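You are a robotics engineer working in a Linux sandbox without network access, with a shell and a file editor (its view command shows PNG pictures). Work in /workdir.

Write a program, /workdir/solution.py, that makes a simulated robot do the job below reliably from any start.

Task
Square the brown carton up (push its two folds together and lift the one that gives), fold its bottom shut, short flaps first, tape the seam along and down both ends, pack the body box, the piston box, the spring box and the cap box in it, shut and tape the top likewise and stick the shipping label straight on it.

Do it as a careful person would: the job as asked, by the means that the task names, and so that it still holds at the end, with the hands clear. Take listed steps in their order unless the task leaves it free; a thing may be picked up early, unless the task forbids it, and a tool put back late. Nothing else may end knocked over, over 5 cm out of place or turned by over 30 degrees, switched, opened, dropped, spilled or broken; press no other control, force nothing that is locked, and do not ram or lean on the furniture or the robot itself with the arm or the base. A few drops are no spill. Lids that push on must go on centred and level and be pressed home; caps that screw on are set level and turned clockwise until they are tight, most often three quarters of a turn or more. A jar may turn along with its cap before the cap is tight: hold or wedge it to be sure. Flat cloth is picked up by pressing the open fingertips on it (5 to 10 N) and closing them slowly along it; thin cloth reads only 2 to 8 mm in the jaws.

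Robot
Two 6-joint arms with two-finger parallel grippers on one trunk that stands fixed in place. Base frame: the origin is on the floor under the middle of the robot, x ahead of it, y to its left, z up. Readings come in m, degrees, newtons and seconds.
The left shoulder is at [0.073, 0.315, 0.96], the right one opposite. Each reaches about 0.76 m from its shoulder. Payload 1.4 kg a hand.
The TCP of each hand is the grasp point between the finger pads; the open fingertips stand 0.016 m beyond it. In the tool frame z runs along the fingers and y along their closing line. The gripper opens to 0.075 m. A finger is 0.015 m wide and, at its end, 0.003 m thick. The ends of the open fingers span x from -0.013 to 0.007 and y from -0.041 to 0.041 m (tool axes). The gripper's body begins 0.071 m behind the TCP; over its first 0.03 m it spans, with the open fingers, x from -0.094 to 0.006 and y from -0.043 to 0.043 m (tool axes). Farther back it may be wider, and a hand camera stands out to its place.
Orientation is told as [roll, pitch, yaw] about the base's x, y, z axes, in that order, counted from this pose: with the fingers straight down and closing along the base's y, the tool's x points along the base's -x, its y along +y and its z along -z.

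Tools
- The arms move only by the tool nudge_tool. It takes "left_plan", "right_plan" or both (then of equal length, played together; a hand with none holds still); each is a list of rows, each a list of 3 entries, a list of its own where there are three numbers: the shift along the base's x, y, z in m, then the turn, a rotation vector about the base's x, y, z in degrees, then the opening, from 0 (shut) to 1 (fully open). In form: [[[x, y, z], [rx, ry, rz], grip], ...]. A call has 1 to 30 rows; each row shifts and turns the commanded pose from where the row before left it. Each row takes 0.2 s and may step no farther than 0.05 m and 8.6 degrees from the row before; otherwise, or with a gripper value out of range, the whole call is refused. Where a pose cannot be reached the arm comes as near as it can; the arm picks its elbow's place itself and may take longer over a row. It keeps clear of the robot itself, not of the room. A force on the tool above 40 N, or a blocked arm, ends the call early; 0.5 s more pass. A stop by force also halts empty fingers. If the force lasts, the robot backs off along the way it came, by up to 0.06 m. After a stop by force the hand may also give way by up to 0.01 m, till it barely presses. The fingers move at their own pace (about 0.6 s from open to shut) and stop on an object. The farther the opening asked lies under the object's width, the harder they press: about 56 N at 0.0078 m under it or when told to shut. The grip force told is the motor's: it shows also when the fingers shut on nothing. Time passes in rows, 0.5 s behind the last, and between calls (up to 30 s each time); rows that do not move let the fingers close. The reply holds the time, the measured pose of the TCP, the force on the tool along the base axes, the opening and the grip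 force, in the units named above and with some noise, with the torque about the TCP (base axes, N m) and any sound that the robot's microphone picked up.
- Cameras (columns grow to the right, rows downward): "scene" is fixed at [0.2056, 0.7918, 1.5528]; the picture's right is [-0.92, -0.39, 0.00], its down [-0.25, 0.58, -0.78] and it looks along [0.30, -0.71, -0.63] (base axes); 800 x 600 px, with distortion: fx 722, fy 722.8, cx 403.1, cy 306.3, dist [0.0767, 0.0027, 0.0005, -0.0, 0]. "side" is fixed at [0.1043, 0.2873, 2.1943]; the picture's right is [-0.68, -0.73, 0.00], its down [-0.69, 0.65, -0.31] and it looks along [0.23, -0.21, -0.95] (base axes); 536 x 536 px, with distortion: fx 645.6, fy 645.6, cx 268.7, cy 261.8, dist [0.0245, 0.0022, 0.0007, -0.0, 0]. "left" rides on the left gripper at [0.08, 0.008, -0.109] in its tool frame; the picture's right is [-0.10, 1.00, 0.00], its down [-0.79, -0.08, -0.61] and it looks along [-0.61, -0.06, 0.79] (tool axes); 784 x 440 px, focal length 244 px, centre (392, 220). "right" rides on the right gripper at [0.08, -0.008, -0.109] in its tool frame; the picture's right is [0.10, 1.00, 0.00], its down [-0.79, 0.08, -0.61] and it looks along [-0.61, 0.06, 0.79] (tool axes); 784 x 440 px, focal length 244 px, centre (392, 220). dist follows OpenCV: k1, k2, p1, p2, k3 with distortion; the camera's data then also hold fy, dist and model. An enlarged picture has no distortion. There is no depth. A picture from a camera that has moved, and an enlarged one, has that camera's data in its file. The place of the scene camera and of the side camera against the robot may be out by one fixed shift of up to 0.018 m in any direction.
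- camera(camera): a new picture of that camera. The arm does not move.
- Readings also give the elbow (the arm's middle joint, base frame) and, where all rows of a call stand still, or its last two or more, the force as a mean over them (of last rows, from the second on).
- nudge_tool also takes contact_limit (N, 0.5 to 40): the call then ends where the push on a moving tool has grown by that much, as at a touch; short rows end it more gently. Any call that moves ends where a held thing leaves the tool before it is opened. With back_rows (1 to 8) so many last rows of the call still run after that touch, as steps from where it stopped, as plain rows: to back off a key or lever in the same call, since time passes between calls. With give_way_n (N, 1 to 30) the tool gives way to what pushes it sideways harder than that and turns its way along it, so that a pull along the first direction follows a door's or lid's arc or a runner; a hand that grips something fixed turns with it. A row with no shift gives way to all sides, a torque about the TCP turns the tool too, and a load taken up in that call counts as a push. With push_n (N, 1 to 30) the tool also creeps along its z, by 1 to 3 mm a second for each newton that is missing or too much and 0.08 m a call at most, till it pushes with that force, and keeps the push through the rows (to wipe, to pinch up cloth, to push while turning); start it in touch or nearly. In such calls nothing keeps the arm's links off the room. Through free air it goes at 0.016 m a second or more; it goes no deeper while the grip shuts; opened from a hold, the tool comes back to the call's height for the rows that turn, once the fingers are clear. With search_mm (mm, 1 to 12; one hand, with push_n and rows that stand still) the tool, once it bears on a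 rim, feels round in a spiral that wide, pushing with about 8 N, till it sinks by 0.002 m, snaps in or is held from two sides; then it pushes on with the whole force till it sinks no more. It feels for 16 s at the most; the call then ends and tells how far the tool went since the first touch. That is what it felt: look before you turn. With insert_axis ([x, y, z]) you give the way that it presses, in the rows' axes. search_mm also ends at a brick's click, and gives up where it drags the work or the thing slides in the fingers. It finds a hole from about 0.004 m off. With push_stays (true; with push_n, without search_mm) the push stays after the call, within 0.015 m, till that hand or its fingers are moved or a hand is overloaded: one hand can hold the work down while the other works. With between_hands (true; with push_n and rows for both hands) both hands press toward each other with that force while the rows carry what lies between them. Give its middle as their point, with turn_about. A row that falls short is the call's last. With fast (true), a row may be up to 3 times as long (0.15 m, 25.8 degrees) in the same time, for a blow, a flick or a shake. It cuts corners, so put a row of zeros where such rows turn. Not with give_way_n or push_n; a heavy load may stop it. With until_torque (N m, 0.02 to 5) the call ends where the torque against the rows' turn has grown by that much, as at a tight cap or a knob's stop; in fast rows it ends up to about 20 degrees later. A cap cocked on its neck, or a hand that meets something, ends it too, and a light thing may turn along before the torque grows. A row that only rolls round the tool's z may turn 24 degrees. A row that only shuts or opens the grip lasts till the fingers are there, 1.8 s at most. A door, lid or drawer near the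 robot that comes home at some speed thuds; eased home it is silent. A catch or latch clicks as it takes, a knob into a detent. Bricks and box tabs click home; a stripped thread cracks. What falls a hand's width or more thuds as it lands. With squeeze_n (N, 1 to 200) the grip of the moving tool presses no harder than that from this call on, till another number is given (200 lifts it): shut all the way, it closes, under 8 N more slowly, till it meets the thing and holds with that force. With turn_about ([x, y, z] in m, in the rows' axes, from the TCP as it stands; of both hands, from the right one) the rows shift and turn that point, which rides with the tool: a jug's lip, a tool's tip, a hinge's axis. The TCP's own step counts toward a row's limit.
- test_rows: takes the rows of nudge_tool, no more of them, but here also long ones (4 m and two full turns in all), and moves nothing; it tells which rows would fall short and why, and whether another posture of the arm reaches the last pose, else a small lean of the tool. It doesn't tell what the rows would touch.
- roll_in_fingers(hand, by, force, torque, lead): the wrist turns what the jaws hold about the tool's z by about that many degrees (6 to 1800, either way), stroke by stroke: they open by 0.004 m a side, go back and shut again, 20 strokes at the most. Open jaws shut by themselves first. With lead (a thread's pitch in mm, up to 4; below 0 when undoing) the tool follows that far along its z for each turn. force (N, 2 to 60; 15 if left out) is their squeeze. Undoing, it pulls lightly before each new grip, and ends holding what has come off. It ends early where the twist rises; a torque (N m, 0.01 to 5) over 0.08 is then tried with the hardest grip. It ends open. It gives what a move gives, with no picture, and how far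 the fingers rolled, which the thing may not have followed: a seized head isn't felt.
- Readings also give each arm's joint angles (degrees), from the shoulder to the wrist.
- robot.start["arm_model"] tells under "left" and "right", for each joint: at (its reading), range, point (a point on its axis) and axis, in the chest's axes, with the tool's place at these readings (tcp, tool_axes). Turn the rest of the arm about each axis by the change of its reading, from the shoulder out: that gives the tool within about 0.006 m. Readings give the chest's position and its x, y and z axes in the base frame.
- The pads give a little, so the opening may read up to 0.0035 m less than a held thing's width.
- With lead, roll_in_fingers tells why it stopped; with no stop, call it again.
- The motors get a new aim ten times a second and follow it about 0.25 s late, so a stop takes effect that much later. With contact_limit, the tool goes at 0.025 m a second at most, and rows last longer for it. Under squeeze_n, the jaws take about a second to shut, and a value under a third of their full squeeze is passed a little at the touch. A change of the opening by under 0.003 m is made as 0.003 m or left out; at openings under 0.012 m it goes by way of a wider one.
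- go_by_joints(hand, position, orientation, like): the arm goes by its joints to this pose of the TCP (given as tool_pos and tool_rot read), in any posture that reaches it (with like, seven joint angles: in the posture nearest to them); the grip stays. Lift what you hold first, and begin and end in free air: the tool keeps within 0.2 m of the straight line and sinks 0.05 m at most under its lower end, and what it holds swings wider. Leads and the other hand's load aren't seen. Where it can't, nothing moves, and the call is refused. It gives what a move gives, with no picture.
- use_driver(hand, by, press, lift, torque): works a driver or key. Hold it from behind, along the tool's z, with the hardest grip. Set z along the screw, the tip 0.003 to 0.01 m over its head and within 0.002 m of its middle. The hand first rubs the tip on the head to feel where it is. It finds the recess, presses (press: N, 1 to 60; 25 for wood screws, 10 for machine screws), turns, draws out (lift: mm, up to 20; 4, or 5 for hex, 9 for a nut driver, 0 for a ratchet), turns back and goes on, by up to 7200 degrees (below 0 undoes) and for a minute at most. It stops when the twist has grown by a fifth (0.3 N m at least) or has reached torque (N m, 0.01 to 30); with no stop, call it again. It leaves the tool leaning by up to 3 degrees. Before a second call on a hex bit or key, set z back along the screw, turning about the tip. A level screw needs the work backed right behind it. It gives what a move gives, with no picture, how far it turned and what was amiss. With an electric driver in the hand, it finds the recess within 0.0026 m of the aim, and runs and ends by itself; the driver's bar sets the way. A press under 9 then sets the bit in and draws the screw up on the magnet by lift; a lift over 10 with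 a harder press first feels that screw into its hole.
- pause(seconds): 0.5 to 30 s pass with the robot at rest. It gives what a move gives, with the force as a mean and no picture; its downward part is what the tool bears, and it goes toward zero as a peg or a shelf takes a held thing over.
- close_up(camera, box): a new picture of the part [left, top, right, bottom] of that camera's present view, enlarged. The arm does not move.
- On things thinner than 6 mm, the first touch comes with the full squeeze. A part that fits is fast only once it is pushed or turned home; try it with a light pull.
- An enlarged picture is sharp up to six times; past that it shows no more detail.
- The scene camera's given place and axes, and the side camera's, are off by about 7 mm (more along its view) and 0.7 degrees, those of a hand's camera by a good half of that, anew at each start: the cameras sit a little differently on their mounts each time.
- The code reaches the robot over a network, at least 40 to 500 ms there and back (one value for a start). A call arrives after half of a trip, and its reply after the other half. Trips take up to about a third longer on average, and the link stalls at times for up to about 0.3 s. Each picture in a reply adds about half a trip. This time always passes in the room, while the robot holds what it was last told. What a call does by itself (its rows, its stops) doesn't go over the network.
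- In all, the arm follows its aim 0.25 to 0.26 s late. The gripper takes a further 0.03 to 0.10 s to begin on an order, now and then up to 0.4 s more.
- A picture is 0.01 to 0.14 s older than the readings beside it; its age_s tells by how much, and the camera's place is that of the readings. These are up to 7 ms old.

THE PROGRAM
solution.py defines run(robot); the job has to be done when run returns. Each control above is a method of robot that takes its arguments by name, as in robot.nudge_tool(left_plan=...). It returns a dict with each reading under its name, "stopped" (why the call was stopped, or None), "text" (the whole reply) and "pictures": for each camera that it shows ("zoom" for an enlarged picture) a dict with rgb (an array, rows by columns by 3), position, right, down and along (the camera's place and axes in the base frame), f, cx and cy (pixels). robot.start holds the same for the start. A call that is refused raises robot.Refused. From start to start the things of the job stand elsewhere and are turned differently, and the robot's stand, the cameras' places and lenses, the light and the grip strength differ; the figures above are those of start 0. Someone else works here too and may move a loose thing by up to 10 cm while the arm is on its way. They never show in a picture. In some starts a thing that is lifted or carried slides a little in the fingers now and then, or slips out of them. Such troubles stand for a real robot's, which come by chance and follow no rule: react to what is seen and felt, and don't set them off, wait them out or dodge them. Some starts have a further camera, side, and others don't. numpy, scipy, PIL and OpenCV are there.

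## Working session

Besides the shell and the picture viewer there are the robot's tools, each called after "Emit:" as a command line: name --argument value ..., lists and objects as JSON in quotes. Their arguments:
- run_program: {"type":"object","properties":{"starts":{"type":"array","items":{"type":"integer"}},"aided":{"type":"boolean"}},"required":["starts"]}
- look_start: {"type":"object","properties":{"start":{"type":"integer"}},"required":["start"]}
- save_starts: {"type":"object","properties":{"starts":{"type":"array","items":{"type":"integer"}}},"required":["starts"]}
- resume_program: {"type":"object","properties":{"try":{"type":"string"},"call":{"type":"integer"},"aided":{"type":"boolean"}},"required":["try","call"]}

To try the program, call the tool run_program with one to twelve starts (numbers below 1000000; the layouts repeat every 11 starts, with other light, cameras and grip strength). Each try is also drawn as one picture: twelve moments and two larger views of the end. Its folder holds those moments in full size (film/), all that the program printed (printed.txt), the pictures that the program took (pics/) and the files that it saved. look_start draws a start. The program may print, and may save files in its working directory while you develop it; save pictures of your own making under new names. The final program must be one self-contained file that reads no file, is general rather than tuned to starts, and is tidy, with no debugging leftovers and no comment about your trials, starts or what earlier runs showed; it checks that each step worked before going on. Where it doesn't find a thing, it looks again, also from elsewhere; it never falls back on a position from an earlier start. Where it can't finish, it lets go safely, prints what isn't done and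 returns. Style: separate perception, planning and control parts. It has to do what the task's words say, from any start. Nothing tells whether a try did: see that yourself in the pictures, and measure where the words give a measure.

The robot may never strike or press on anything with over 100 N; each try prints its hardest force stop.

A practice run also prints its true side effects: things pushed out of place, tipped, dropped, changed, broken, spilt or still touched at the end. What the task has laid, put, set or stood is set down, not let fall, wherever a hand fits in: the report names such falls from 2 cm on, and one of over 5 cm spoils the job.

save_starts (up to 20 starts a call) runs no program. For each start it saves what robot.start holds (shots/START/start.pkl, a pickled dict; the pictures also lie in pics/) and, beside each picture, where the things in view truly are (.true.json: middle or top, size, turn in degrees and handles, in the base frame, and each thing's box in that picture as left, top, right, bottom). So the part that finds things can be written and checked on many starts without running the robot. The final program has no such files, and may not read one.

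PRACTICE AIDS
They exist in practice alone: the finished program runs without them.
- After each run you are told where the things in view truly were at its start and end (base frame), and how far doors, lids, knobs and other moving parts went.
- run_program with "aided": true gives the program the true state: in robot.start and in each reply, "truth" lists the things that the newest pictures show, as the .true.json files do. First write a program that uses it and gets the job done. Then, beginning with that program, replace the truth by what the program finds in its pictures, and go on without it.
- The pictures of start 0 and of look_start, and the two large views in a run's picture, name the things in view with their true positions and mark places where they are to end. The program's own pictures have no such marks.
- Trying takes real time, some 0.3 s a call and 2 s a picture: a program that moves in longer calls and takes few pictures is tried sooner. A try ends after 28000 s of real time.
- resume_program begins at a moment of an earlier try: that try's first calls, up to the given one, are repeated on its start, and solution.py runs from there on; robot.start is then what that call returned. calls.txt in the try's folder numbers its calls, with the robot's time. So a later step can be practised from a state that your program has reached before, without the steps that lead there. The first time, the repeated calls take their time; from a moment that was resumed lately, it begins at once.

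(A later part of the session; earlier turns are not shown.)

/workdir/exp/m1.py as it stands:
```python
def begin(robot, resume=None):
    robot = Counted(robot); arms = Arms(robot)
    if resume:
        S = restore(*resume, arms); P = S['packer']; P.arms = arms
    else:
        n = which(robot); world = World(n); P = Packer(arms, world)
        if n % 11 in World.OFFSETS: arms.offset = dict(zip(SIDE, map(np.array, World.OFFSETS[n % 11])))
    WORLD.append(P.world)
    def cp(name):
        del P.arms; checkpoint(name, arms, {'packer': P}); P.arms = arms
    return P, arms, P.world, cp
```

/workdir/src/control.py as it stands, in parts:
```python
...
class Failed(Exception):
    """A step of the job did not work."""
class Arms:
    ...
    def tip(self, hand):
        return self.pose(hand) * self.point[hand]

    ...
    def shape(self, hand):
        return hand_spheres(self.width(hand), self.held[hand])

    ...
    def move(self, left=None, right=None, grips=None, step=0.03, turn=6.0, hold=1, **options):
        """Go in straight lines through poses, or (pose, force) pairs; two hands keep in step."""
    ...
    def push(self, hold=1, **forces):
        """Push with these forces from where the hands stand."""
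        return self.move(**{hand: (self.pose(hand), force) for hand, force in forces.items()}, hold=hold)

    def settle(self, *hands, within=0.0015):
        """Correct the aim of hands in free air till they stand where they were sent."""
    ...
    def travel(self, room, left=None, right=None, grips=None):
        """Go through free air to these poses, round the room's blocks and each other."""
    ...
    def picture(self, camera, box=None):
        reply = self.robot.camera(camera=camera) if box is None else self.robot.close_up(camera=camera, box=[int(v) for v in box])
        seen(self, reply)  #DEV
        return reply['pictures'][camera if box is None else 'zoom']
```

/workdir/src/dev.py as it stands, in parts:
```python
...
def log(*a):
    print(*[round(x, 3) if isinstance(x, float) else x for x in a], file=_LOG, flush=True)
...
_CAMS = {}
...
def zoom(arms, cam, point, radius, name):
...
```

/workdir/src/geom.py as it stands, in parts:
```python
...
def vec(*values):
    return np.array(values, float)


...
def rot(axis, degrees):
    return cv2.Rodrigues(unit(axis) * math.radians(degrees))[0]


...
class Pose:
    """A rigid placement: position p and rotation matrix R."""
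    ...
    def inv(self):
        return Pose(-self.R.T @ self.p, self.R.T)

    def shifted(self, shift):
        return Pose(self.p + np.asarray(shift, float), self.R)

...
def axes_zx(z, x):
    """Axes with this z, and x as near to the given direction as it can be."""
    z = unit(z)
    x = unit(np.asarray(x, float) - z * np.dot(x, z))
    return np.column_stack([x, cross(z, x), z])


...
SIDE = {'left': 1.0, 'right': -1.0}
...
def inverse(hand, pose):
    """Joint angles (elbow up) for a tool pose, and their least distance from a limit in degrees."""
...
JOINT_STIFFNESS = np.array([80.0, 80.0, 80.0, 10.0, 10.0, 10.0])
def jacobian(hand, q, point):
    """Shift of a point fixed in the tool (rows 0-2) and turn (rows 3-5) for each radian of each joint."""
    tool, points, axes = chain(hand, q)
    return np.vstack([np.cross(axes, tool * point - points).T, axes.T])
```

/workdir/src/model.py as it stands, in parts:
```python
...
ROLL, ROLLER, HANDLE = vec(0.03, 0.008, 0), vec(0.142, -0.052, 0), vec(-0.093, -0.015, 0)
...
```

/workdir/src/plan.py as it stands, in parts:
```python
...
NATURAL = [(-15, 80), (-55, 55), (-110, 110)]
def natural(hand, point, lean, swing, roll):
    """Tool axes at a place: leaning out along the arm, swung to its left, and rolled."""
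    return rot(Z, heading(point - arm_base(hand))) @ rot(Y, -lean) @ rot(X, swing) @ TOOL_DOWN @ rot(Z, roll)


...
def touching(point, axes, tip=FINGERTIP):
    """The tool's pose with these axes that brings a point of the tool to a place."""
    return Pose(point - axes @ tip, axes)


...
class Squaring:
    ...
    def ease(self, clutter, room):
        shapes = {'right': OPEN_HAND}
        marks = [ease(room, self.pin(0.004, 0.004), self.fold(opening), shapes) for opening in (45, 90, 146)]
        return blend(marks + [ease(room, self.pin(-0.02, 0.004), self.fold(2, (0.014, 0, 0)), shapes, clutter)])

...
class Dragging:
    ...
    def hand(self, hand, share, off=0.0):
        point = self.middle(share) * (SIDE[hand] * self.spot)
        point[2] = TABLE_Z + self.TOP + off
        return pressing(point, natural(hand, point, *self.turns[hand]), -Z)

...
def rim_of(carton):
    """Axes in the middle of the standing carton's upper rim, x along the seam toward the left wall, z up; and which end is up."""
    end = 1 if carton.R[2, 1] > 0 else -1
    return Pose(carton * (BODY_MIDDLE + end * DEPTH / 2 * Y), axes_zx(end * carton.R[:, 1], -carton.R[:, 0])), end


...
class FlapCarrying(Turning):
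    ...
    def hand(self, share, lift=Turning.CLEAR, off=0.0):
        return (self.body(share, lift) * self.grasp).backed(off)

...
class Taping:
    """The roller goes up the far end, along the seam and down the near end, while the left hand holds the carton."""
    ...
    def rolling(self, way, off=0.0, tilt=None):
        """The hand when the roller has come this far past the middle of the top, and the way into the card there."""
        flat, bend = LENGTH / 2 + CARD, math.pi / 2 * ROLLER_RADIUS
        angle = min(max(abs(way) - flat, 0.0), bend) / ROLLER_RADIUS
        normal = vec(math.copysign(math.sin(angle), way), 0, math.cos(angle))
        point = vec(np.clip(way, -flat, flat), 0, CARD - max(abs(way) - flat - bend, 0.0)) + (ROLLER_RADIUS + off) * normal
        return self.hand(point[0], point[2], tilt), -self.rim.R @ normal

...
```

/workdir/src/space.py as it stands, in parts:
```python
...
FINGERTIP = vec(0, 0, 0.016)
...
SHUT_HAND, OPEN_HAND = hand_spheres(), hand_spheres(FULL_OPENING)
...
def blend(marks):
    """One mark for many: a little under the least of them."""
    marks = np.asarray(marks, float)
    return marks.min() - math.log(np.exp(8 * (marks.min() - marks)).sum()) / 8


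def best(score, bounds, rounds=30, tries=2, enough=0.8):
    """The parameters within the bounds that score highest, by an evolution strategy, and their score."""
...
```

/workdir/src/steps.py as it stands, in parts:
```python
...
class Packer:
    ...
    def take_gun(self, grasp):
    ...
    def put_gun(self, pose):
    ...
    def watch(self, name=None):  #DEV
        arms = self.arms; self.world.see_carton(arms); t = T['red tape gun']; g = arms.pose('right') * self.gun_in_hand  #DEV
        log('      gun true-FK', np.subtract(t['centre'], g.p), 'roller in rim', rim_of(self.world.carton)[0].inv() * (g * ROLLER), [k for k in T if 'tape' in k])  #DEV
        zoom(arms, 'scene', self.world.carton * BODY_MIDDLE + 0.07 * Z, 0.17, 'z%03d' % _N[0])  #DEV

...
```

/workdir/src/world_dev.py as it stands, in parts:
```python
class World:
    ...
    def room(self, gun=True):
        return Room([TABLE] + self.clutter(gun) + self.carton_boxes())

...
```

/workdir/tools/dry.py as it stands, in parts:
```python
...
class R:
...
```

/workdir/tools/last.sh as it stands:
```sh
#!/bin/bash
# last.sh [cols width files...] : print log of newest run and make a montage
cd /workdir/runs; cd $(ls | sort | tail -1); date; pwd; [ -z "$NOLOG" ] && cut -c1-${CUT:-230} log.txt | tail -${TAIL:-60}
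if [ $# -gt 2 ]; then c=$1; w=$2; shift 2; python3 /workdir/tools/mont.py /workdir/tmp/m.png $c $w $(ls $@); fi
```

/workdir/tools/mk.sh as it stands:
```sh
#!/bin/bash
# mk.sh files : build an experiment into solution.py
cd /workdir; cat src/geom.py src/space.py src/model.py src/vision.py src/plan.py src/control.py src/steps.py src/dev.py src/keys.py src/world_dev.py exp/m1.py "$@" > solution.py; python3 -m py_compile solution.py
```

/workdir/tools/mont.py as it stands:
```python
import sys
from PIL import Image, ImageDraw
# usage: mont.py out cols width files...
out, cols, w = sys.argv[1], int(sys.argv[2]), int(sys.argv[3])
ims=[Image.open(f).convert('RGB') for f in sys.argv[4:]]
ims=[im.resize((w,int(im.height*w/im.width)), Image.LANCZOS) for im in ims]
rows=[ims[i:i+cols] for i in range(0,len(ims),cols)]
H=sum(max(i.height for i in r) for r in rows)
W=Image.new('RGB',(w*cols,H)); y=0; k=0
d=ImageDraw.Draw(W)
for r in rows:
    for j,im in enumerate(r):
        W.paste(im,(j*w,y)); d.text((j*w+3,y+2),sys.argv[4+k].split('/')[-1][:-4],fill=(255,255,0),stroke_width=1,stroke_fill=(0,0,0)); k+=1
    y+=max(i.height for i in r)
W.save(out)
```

```bash
cd /workdir && TAIL=200 CUT=150 tools/last.sh 4 400 z*.png | grep -v "!! body" | sed 's/ y \[.*\] open/ open/; s/ n [0-9]* fit.*//' | awk 'NR>24' | grep -v "goal \|settle"
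```

```text
   carton [ 0.452 -0.071  0.863] x [ 0.93 -0.37  0.  ] open 89 kb=4 fb=59 lb=88 rb=87 kt=2
165 bend t289 L 508 84 953 e -0 -2 3/-0 -1 0 F 1 0 -0 w0 | R 461 -56 927 e -1 4 -1/1 0 1 F -2 -2 4 w75
   carton [ 0.451 -0.072  0.863] x [ 0.93 -0.37  0.  ] open 89 kb=3 fb=73 lb=89 rb=88
167 bend t290 L 508 86 952 e -1 -1 2/0 -0 0 F 1 -0 0 w0 | R 461 -55 914 e -2 4 -3/1 1 0 F -0 0 4 w75
   carton [ 0.451 -0.072  0.863] x [ 0.93 -0.37 -0.  ] open 89 kb=2 fb=86 lb=90 rb=89
169 push t291 L 508 85 952 e -0 -0 0/0 -0 0 F 1 0 -0 w0 | R 461 -54 909 e -0 0 -6/-0 1 -0 F -0 -2 8 w75
170 fold_lon t293 L 510 86 956 e 3 1 3/0 -1 1 F 4 5 0 w0 | R 463 -48 913 e -0 -3 0/0 1 -1 F -4 -7 8 w55
   carton [ 0.455 -0.066  0.863] x [ 0.94 -0.34 -0.  ] open 88 kb=7 fb=90 lb=90 rb=90 kt=2
172 fold_lon t294 L 515 92 958 e 2 1 2/1 -1 0 F -1 1 -0 w0 | R 463 -50 913 e 0 -1 -1/-0 0 -0 F 0 -2 11 w55
   carton [ 0.455 -0.066  0.863] x [ 0.94 -0.34  0.  ] open 88 fb=90 lb=90 rb=90 kt=2
174 fold_lon t295 L 513 101 980 e -1 -1 3/0 -1 -0 F -1 0 0 w0
175 bend t296 L 508 91 979 e -2 -1 1/0 0 -0 F 2 0 -0 w0 | R 463 -49 913 e 0 0 -0/0 -0 -0 F -3 -2 8 w55
   carton [ 0.455 -0.066  0.863] x [ 0.94 -0.34  0.  ] open 88 kb=2 fb=90 lb=90 rb=90 kt=2
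177 bend t297 L 506 82 976 e 0 3 -0/1 -0 0 F 2 5 1 w0 | R 463 -47 913 e 0 2 1/0 0 0 F -3 -5 9 w55
   carton [ 0.455 -0.065  0.863] x [ 0.94 -0.34  0.  ] open 88 kb=10 fb=90 lb=90 rb=90 kt=2
179 bend t298 L 507 79 970 e 5 8 -4/2 -0 1 F 5 6 1 w0 | R 463 -47 913 e 0 2 1/0 0 0 F -3 -6 10 w55
   carton [ 0.455 -0.066  0.863] x [ 0.94 -0.34  0.  ] open 88 kb=13 fb=90 lb=90 rb=90 kt=2
181 bend t299 L 509 77 967 e 8 11 -7/2 -1 2 F 2 7 1 w0 | R 463 -47 913 e 0 2 1/0 0 0 F -4 -7 11 w55
   carton [ 0.455 -0.066  0.863] x [ 0.94 -0.34 -0.  ] open 88 kb=14 fb=90 lb=90 rb=90 kt=2
183 bend t300 L 508 76 965 e 7 12 -8/2 -1 2 F 4 8 3 w0 | R 463 -48 914 e -0 2 1/0 0 0 F -3 -8 8 w55
   carton [ 0.455 -0.066  0.863] x [ 0.94 -0.34  0.  ] open 88 kb=16 fb=90 lb=90 rb=90 kt=2
185 bend t301 L 507 73 963 e 6 9 -10/3 -1 2 F 4 8 2 w0 | R 463 -47 914 e -0 3 1/1 0 0 F -3 -7 9 w55
   carton [ 0.455 -0.066  0.863] x [ 0.94 -0.34  0.  ] open 88 kb=21 fb=90 lb=90 rb=90 kt=2
187 bend t302 L 504 67 962 e 5 7 -10/3 -0 2 F 5 7 4 w0 | R 463 -47 914 e -0 3 1/1 0 0 F -4 -8 11 w55
   carton [ 0.455 -0.066  0.863] x [ 0.94 -0.34 -0.  ] open 88 kb=29 fb=90 lb=90 rb=90 kt=2
189 bend t302 L 502 62 958 e 5 6 -11/3 -1 2 F 5 8 4 w0 | R 463 -47 914 e -0 3 1/1 0 0 F -4 -7 10 w55
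   carton [ 0.455 -0.066  0.863] x [ 0.94 -0.34  0.  ] open 88 kb=39 fb=90 lb=90 rb=90 kt=2
191 bend t303 L 499 53 944 e 4 5 -13/3 -1 2 F 3 4 8 w0 | R 463 -48 913 e -0 2 1/0 1 0 F -4 -5 10 w55
   carton [ 0.455 -0.066  0.863] x [ 0.94 -0.34 -0.  ] open 88 kb=63 fb=90 lb=90 rb=90 kt=2
193 bend t304 L 498 48 924 e 6 6 -10/2 -0 2 F 1 4 10 w0 | R 464 -51 913 e 1 -1 0/0 0 -0 F -0 -2 12 w55
   carton [ 0.455 -0.067  0.863] x [ 0.94 -0.33 -0.  ] open 88 kb=90 fb=90 lb=90 rb=90 kt=2
195 push t305 L 499 49 923 e 1 1 -1/0 -0 0 F 1 1 11 w0 | R 464 -51 912 e 0 -1 -0/-0 0 -0 F -1 -2 10 w55
   carton [ 0.455 -0.067  0.863] x [ 0.94 -0.33 -0.  ] open 88 kb=90 fb=90 lb=90 rb=90 kt=2
198 fold_lon t320 L 501 69 978 e -2 -0 2/0 -1 -0 F -2 -1 -1 w0
   carton [ 0.455 -0.067  0.863] x [ 0.94 -0.33 -0.  ] open 88 kb=53 fb=90 lb=90 rb=90 kt=2
200 withdraw t322 L 509 86 994 e -0 -1 3/0 -1 -0 F -1 0 0 w0
201 fold_lon t326 L 419 68 999 e -2 2 -1/-0 0 0 F -0 0 2 w28
202 steer t326 L 416 59 977 e -1 1 -0/-0 0 0 F 0 1 0 w28
203 steer t327 L 415 53 970 e -0 3 -0/0 0 0 F -0 -0 1 w28
204 steer t328 L 411 44 958 e -2 1 -4/0 0 0 F 0 1 2 w28
205 steer t329 L 409 40 949 e -2 1 -4/0 0 -0 F 0 1 3 w28
206 steer t330 L 408 37 939 e -2 2 -4/0 1 0 F 0 0 4 w28
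207 steer t330 L 407 37 932 e -1 5 0/1 -0 0 F 0 2 8 w28
   carton [ 0.455 -0.067  0.863] x [ 0.94 -0.33 -0.  ] open 88 kb=89 fb=90 lb=90 rb=90 kt=2
209 fold_lon t332 L 404 37 929 e -4 6 -3/1 1 0 F -1 2 19 w28
210 push t334 R 464 -51 914 e 1 0 2/1 0 -0 F -2 -1 0 w55
211 fold_lon t335 R 461 -61 921 e 1 2 -2/0 -0 0 F 1 0 1 w54
212 withdraw t336 R 454 -80 958 e 2 1 0/0 -0 1 F -1 0 -0 w54
   carton [ 0.455 -0.067  0.863] x [ 0.94 -0.34  0.  ] open 88 kb=90 fb=90 lb=90 rb=90 kt=2
== checkpoint long call 213
216 take_gun t340 R 480 -201 845 e 2 -3 -1/-0 -0 0 F -2 0 -0 w54
217 take_gun t342 R 477 -202 771 e -0 -4 -0/-0 0 0 F 1 1 0 w54
221 set_grip t346 R 476 -198 770 e -2 0 -1/0 0 0 F 1 1 -1 w22
222 take_gun t348 R 480 -198 853 e 2 -0 -3/0 -1 -0 F 0 -1 -4 w22
   plan tape [ 11.39   8.2   58.67   0.07  80.   -42.62 -64.86] 0.527
223 tape_sea t359 R 613 -47 1093 e -1 -3 -11/-0 3 -0 F 0 -1 -4 w22
224 tape_sea t360 R 603 -42 1059 e 1 -3 -15/-0 3 -0 F 2 1 -3 w22
   carton [ 0.455 -0.068  0.863] x [ 0.94 -0.34  0.  ] open 88 kb=90 fb=90 lb=90 rb=90
      gun true-FK [-0.003  0.001  0.004] roller in rim [-0.131 -0.    -0.037] ['red tape gun']
230 roll t364 R 591 -35 1070 e 1 -0 -3/0 1 0 F 5 -2 -4 w22
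   ! 230  ['heard: rip']
   carton [ 0.454 -0.068  0.863] x [ 0.94 -0.34 -0.  ] open 88 kb=90 fb=90 lb=90 rb=90
      gun true-FK [ 0.001 -0.002  0.004] roller in rim [-0.117 -0.    -0.041] ['red tape gun']
233 roll t367 R 575 -23 1122 e -16 12 6/1 3 3 F -1 1 -4 w22
   ! 233  ['heard: rip']
   carton [ 0.454 -0.068  0.863] x [ 0.94 -0.34 -0.  ] open 88 kb=90 fb=90 lb=90 rb=90
      gun true-FK [-0.002  0.     0.003] roller in rim [-0.089 -0.008  0.011] ['red tape gun']
236 roll t371 R 539 -16 1120 e -3 1 -7/0 2 1 F 2 -0 2 w22
   ! 236  ['heard: snap, rip, rip, rip']
   carton [ 0.454 -0.069  0.863] x [ 0.94 -0.34 -0.  ] open 88 kb=90 fb=90 lb=90 rb=90
      gun true-FK [-0.001 -0.     0.005] roller in rim [-0.049  0.     0.009] ['red tape gun']
239 push t373 L 407 35 933 e 3 -0 5/-1 -1 1 F 1 1 4 w28
240 tape_sea t378 L 435 106 919 e -3 2 -3/-0 1 0 F -0 1 11 w0
   carton [ 0.455 -0.066  0.863] x [ 0.94 -0.34 -0.  ] open 88 kb=90 fb=90 lb=90 rb=90
      gun true-FK [-0.001 -0.001  0.005] roller in rim [-0.048  0.003  0.009] ['red tape gun']
243 roll t383 R 395 34 1110 e -4 1 -6/0 2 1 F 1 1 1 w22
   ! 243  ['heard: rip, rip']
   carton [ 0.455 -0.066  0.863] x [ 0.94 -0.34 -0.  ] open 88 kb=90 fb=90 lb=90 rb=90
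      gun true-FK [-0.002  0.001  0.006] roller in rim [0.032 0.003 0.007] ['red tape gun']
246 roll t389 R 223 86 992 e -14 -5 -68/-9 12 1 F -1 0 -4 w22
   ! 246  ['heard: rip, rip, rip']
   carton [ 0.455 -0.066  0.863] x [ 0.94 -0.34 -0.  ] open 88 kb=90 fb=90 lb=90 rb=90
      gun true-FK [-0.001  0.002  0.003] roller in rim [ 0.14   0.038 -0.07 ] ['red tape gun']
249 roll t393 R 235 89 999 e 9 -6 -8/-2 0 -3 F -1 -0 -2 w22
   carton [ 0.469 -0.064  0.863] x [ 0.97 -0.26 -0.  ] open 88 kb=90 fb=90 lb=90 rb=90
      gun true-FK [-0.005  0.003  0.004] roller in rim [ 0.117  0.013 -0.045] ['red tape gun']
252 tape_sea t395 R 278 72 1051 e 7 -7 4/0 -2 -2 F -2 0 -5 w22
   ! 252  ['heard: snap']
   carton [ 0.469 -0.064  0.863] x [ 0.97 -0.26 -0.  ] open 88 kb=90 fb=90 lb=90 rb=90
      gun true-FK [-0.005  0.003  0.002] roller in rim [ 0.117  0.004 -0.032] ['red tape gun']
255 tape_sea t397 R 319 59 1077 e 9 -6 9/1 -3 -3 F -3 0 -3 w22
   carton [ 0.469 -0.063  0.863] x [ 0.97 -0.26 -0.  ] open 88 kb=90 fb=90 lb=90 rb=90
      gun true-FK [-0.004  0.002  0.003] roller in rim [ 0.118 -0.002 -0.026] ['red tape gun']
258 tape_sea t400 R 285 72 1148 e -2 -2 1/1 0 -0 F 0 0 -5 w22
   carton [ 0.469 -0.064  0.863] x [ 0.97 -0.26 -0.  ] open 88 kb=90 fb=90 lb=90 rb=90
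      gun true-FK [-0.002  0.001  0.002] roller in rim [ 0.164 -0.004  0.042] ['red tape gun']
261 push t402 L 434 106 921 e -1 0 1/-0 -0 -0 F -1 0 2 w0
262 tape_sea t403 L 432 108 969 e -2 2 -2/-0 0 -0 F 0 0 -1 w0
   carton [ 0.469 -0.063  0.863] x [ 0.97 -0.26 -0.  ] open 88 kb=90 fb=90 lb=90 rb=90
      gun true-FK [-0.002  0.001  0.002] roller in rim [ 0.164 -0.004  0.042] ['red tape gun']
== checkpoint taped call 264
```

View /workdir/tmp/m.png

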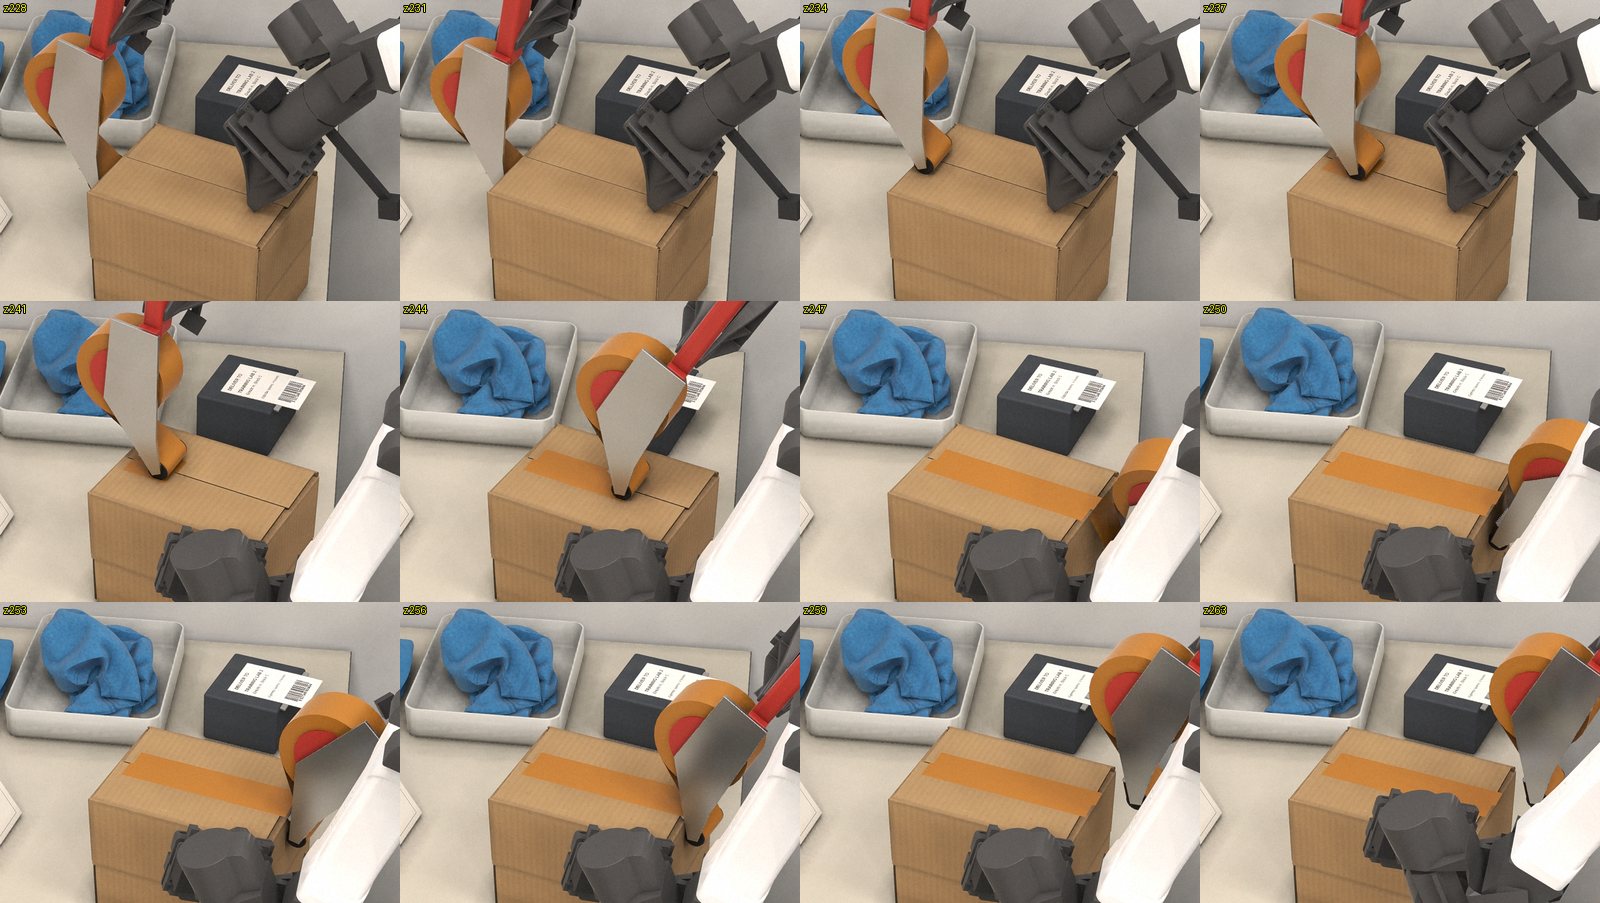

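```bash
cd /workdir
cat >> src/plan.py <<'EOF'


CAMERA_AXES = np.array([[0, 1, 0], [-0.79, 0, -0.61], [-0.61, 0, 0.79]]).T
CAMERA = {hand: Pose((0.08, 0.008 * side, -0.109), rot(Z, 5.7 * side) @ axes_zx(CAMERA_AXES[:, 2], Y)) for hand, side in SIDE.items()}


def plan_look(room, hand, target, eye, shape=OPEN_HAND):
    """A free pose from which the hand's camera, near the place `eye`, has the target in the open part of its picture."""
    def pose(x, y, z, *turns):
        return touching(eye + (x, y, z), natural(hand, eye, *turns), CAMERA[hand].p)

    def score(*values):
        right, down, along = (pose(*values) * CAMERA[hand]).inv() * target
        off = math.hypot(math.atan2(right, along) / 2, math.atan2(down, along) + 0.36)
        return blend([ease(room, **{hand: pose(*values)}, shapes={hand: shape}, fingers=room), 0.6]) - 3 * off ** 2 - 6 * np.linalg.norm(values[:3])

    values, mark = best(score, [(-0.1, 0.1)] * 3 + [(-30, 80)] + NATURAL[1:], 20, 2, 0.2)
    log('   plan look', values.round(2), mark)  #DEV
    return pose(*values)
EOF
cat >> exp/m1.py <<'EOF'
def peek(P, hand, target, eye, name, radius=0.09):
    arms = P.arms
    arms.travel(P.world.room(), **{hand: plan_look(P.world.room(), hand, target, eye, arms.shape(hand))})
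    _CAMS[hand] = arms.picture(hand); zoom(arms, hand, target, radius, name)
def peek_tape(P):
    rim = rim_of(P.world.carton)[0]
    peek(P, 'left', rim * vec(0.11, 0, -0.02), rim * vec(0.22, -0.10, 0.08), 'near')
    peek(P, 'left', rim * vec(-0.11, 0, -0.02), rim * vec(-0.19, -0.14, 0.08), 'far')
EOF
cat > exp/a5.py <<'EOF'
def run(robot):
    P, arms, world, cp = begin(robot, ('034_start5', 'taped'))
    try:
        P.put_gun(P.stand)
        peek_tape(P)
    except (Failed, AssertionError) as e:
        log('!! FAILED', e)
EOF
tools/mk.sh exp/a5.py && time python3 tools/dry.py 5 && grep plan tmp/dry/log.txt
```

```text
start 5 calls 15 t 26
   plan look [-0.    0.   -0.   51.46 -8.03 79.69] 0.589
   plan look [ -0.04   0.02  -0.01  34.   -54.96 103.58] 0.197
real	0m7.554s
user	0m6.494s
sys	0m0.159s
```

Emit:
resume_program --try "034_start5" --call 264 --aided true

```text
start 5: the program ran to its end; ended at 431 s after 12 calls; force stops 0; side effects: none; picture: runs/035_start5/film.png
truly, at the start (base frame, m): brown carton middle [0.545, 0.173, 0.742], turned -88.0 degrees; body box middle [0.437, 0.437, 0.762], turned -88.0 degrees; brown carton inside top [0.503, 0.172, 0.818], turned -88.0 degrees; piston box middle [0.437, 0.349, 0.762], turned -93.0 degrees; spring box middle [0.559, 0.437, 0.762], turned -91.0 degrees; cap box middle [0.559, 0.349, 0.762], turned -87.0 degrees; shipping label middle [0.433, -0.351, 0.815], turned -106.0 degrees; brown carton back bottom flap middle [0.464, 0.021, 0.751], turned to 0.0 degrees (shut 90.0, open 0.0); brown carton right bottom flap middle [0.468, -0.009, 0.744], turned to -0.0 degrees (shut 90.0, open 0.0); brown carton front bottom flap middle [0.459, 0.171, 0.742], turned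 to 0.0 degrees (shut 90.0, open 0.0); brown carton left bottom flap middle [0.462, 0.201, 0.748], turned to 0.0 degrees (shut 90.0, open 0.0); brown carton back wall middle [0.55, 0.023, 0.751], turned to 178.0 degrees (shut 90.0, open 0.0); brown carton left wall middle [0.544, 0.203, 0.748], turned to 2.0 degrees (shut 90.0, open 0.0); red tape gun middle [0.538, -0.175, 0.769], turned -2.0 degrees; grey goods tray middle [0.498, 0.393, 0.745], turned -90.0 degrees; brown carton back top flap middle [0.636, 0.026, 0.751], turned to 0.0 degrees (shut 90.0, open 0.0)
truly, at the end (base frame, m): brown carton middle [0.469, -0.063, 0.864], turned -15.0 degrees; body box middle [0.437, 0.437, 0.762], turned -88.0 degrees; brown carton inside top [0.489, 0.011, 0.906], turned -15.0 degrees; piston box middle [0.437, 0.349, 0.762], turned -93.0 degrees; spring box middle [0.559, 0.437, 0.762], turned -91.0 degrees; cap box middle [0.559, 0.349, 0.762], turned -87.0 degrees; shipping label middle [0.433, -0.351, 0.815], turned -106.0 degrees; brown carton right bottom flap middle [0.557, -0.006, 0.908], turned to 89.9 degrees (shut 90.0, open 0.0); brown carton right wall middle [0.594, -0.017, 0.864], turned to 88.5 degrees (shut 90.0, open 0.0); red tape gun middle [0.414, -0.204, 0.769], turned 167.0 degrees; brown carton back bottom flap middle [0.503, 0.048, 0.912], turned to 90.2 degrees (shut 90.0, open 0.0); brown carton front bottom flap middle [0.479, -0.026, 0.912], turned to 90.1 degrees (shut 90.0, open 0.0); brown carton front top flap middle [0.469, -0.063, 0.778], turned to 0.3 degrees (shut 90.0, open 0.0); brown carton back wall middle [0.512, 0.084, 0.864], turned to 91.5 degrees (shut 90.0, open 0.0); label feeder middle [0.458, -0.358, 0.777], turned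 -106.0 degrees; brown carton right top flap middle [0.594, -0.017, 0.782], turned to 0.0 degrees (shut 90.0, open 0.0)
truly, parts that move: brown carton back bottom flap turns from 90 (shut) to 0 (open) degrees: 0 at the start, -1.4 to 90.3 on the way, 90.2 at the end; brown carton right bottom flap turns from 90 (shut) to 0 (open) degrees: -0 at the start, -0 to 90.2 on the way, 89.9 at the end; brown carton front bottom flap turns from 90 (shut) to 0 (open) degrees: 0 at the start, -1.5 to 90.4 on the way, 90.1 at the end; brown carton left bottom flap turns from 90 (shut) to 0 (open) degrees: 0 at the start, 0 to 90.1 on the way, 89.9 at the end; brown carton back wall turns from 90 (shut) to 0 (open) degrees: 178 at the start, 90.9 to 178 on the way, 91.5 at the end; brown carton left wall turns from 90 (shut) to 0 (open) degrees: 2 at the start, 2 to 89.1 on the way, 88.5 at the end; brown carton back top flap turns from 90 (shut) to 0 (open) degrees: 0 at the start, 0 to 2.5 on the way, 0.5 at the end; brown carton right wall turns from 90 (shut) to 0 (open) degrees: 87.4 at the start, 87.4 to 89.1 on the way, 88.5 at the end
```

```bash
cd /workdir && TAIL=20 CUT=150 tools/last.sh 2 640 near.png far.png | grep '!'
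```

```text
(no output)
```

View /workdir/tmp/m.png

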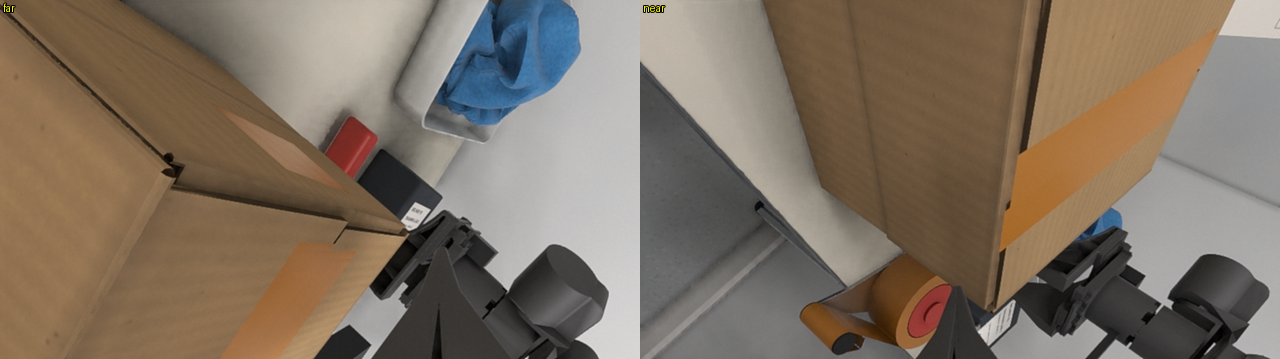

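```bash
cd /workdir
cat > exp/a6.py <<'EOF'
def creep(P, plan, along, inward, press, sink, tilt_step=0):
    arms = P.arms; start = arms.goal['right'][0]; tip = arms.tip('right')
    for k in range(1, 18):
        arms.move(right=(start.shifted(k * 0.0025 * along), press * inward), hold=0)
        log('        roller', 1000 * (plan.rim.inv() * arms.tip('right')))
        if (arms.tip('right') - tip) @ inward > sink: return
    raise Failed('no corner')
def run(robot):
    P, arms, world, cp = begin(robot, ('034_start5', 'long'))
    try:
        P.take_gun(P.taping_grasp)
        plan, _ = Taping.plan(world, P.gun_in_hand.inv(), P.seam_hold)
        ax = plan.rim.R[:, 0]
        arms.point['right'] = P.gun_in_hand * ROLLER
        arms.travel(world.room(), right=plan.rolling(-plan.FOOT, 0.025)[0].shifted(0.03 * Z))
        arms.move(right=plan.rolling(-plan.FOOT, 0.012)[0], step=0.015)
        arms.settle('right', within=0.002)
        P.plan = plan; cp('wall')
        for w in (-plan.FOOT + 0.003, -plan.WALL - 0.02):
            q = inverse('right', plan.rolling(w)[0])[0]; J = plan.rim.R.T @ jacobian('right', q, arms.point['right'])[:3]; log(np.linalg.inv(J / JOINT_STIFFNESS @ J.T).round())
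        q = inverse('right', plan.rolling(plan.CORNER)[0])[0]; J = plan.rim.R.T @ jacobian('right', q, arms.point['right'])[:3]; log(np.linalg.inv(J / JOINT_STIFFNESS @ J.T).round())
        arms.move(right=[(plan.rolling(-plan.FOOT)[0], 2.5 * ax), (plan.rolling(-plan.WALL - 0.02)[0], 2.5 * ax)], step=0.005)
        off = (plan.rim.inv() * arms.tip('right'))[0] + plan.END; log('x off', off)
        creep(P, plan, Z, ax, 2.5, 0.007)
        P.watch()
        x = (plan.rim.inv() * arms.tip('right'))[0]
        arms.move(right=(arms.pose('right'), -4 * Z))
        arms.move(right=(plan.rolling(-0.06)[0], -4 * Z), step=0.006)
        P.watch()
        arms.push(left=-2 * Z)
        lifted = arms.pose('left').shifted(0.03 * Z)
        arms.move(left=[lifted, plan.steady.shifted(0.03 * Z), plan.steady.shifted(0.004 * Z), (plan.steady, -8 * Z)], grips={'left': 0}, step=0.02)
        arms.move(right=[(plan.rolling(w)[0], -n * Z) for w, n in ((-0.04, 4), (0.0, 3), (0.03, 2), (0.06, 2.5), (0.088, 2.5))], step=0.008)
        P.watch(); cp('top')
        creep(P, plan, ax, -Z, 2.5, 0.005)
        P.watch()
        z = (plan.rim.inv() * arms.tip('right'))[2]
        for dz in (0, 0.006, 0.012, 0.025, 0.045):
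            arms.move(right=(plan.hand(plan.END + off, z - dz), -3 * ax), step=0.004)
            log('        roller', 1000 * (plan.rim.inv() * arms.tip('right')))
        P.watch()
        for tilt, out in ((50, 0), (45, 0.001), (40, 0.003), (32, 0.006)):
            arms.move(right=(plan.hand(plan.END + off + out, z - 0.045, tilt), -3 * ax), turn=3)
            log('        roller', tilt, 1000 * (plan.rim.inv() * arms.tip('right')))
        arms.move(right=[plan.rolling(plan.FOOT, 0.035, 32)[0], plan.rolling(plan.FOOT, 0.035, 32)[0].shifted(0.08 * Z)], step=0.015)
        arms.point['right'] = FINGERTIP
        arms.push(left=-1 * Z)
        arms.move(left=arms.pose('left').shifted(0.05 * Z))
        P.watch()
        P.put_gun(P.stand); cp('taped')
        peek_tape(P)
    except (Failed, AssertionError) as e:
        log('!! FAILED', e)
EOF
sed -i 's/if (arms.tip(.right.) - tip) @ inward > sink: return/if (arms.tip("right") - tip) @ inward > sink or DRY and k > 5: return/' exp/a6.py
tools/mk.sh exp/a6.py && time python3 tools/dry.py 5 && grep -A10 "checkpoint wall" tmp/dry/log.txt
```

```text
start 5 calls 69 t 91
== checkpoint wall call 225
[[ 84.  30.  65.]
 [ 30. 369. 153.]
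 [ 65. 153. 207.]]
[[ 83.  27.  61.]
 [ 27. 362. 143.]
 [ 61. 143. 197.]]
[[645. 712. 421.]
 [712. 996. 549.]
 [421. 549. 375.]]
226 run t21 R 571 -33 1116 e -15 10 15/1 2 3 F 2 0 -0 w0
real	0m9.475s
user	0m9.564s
sys	0m0.052s
```

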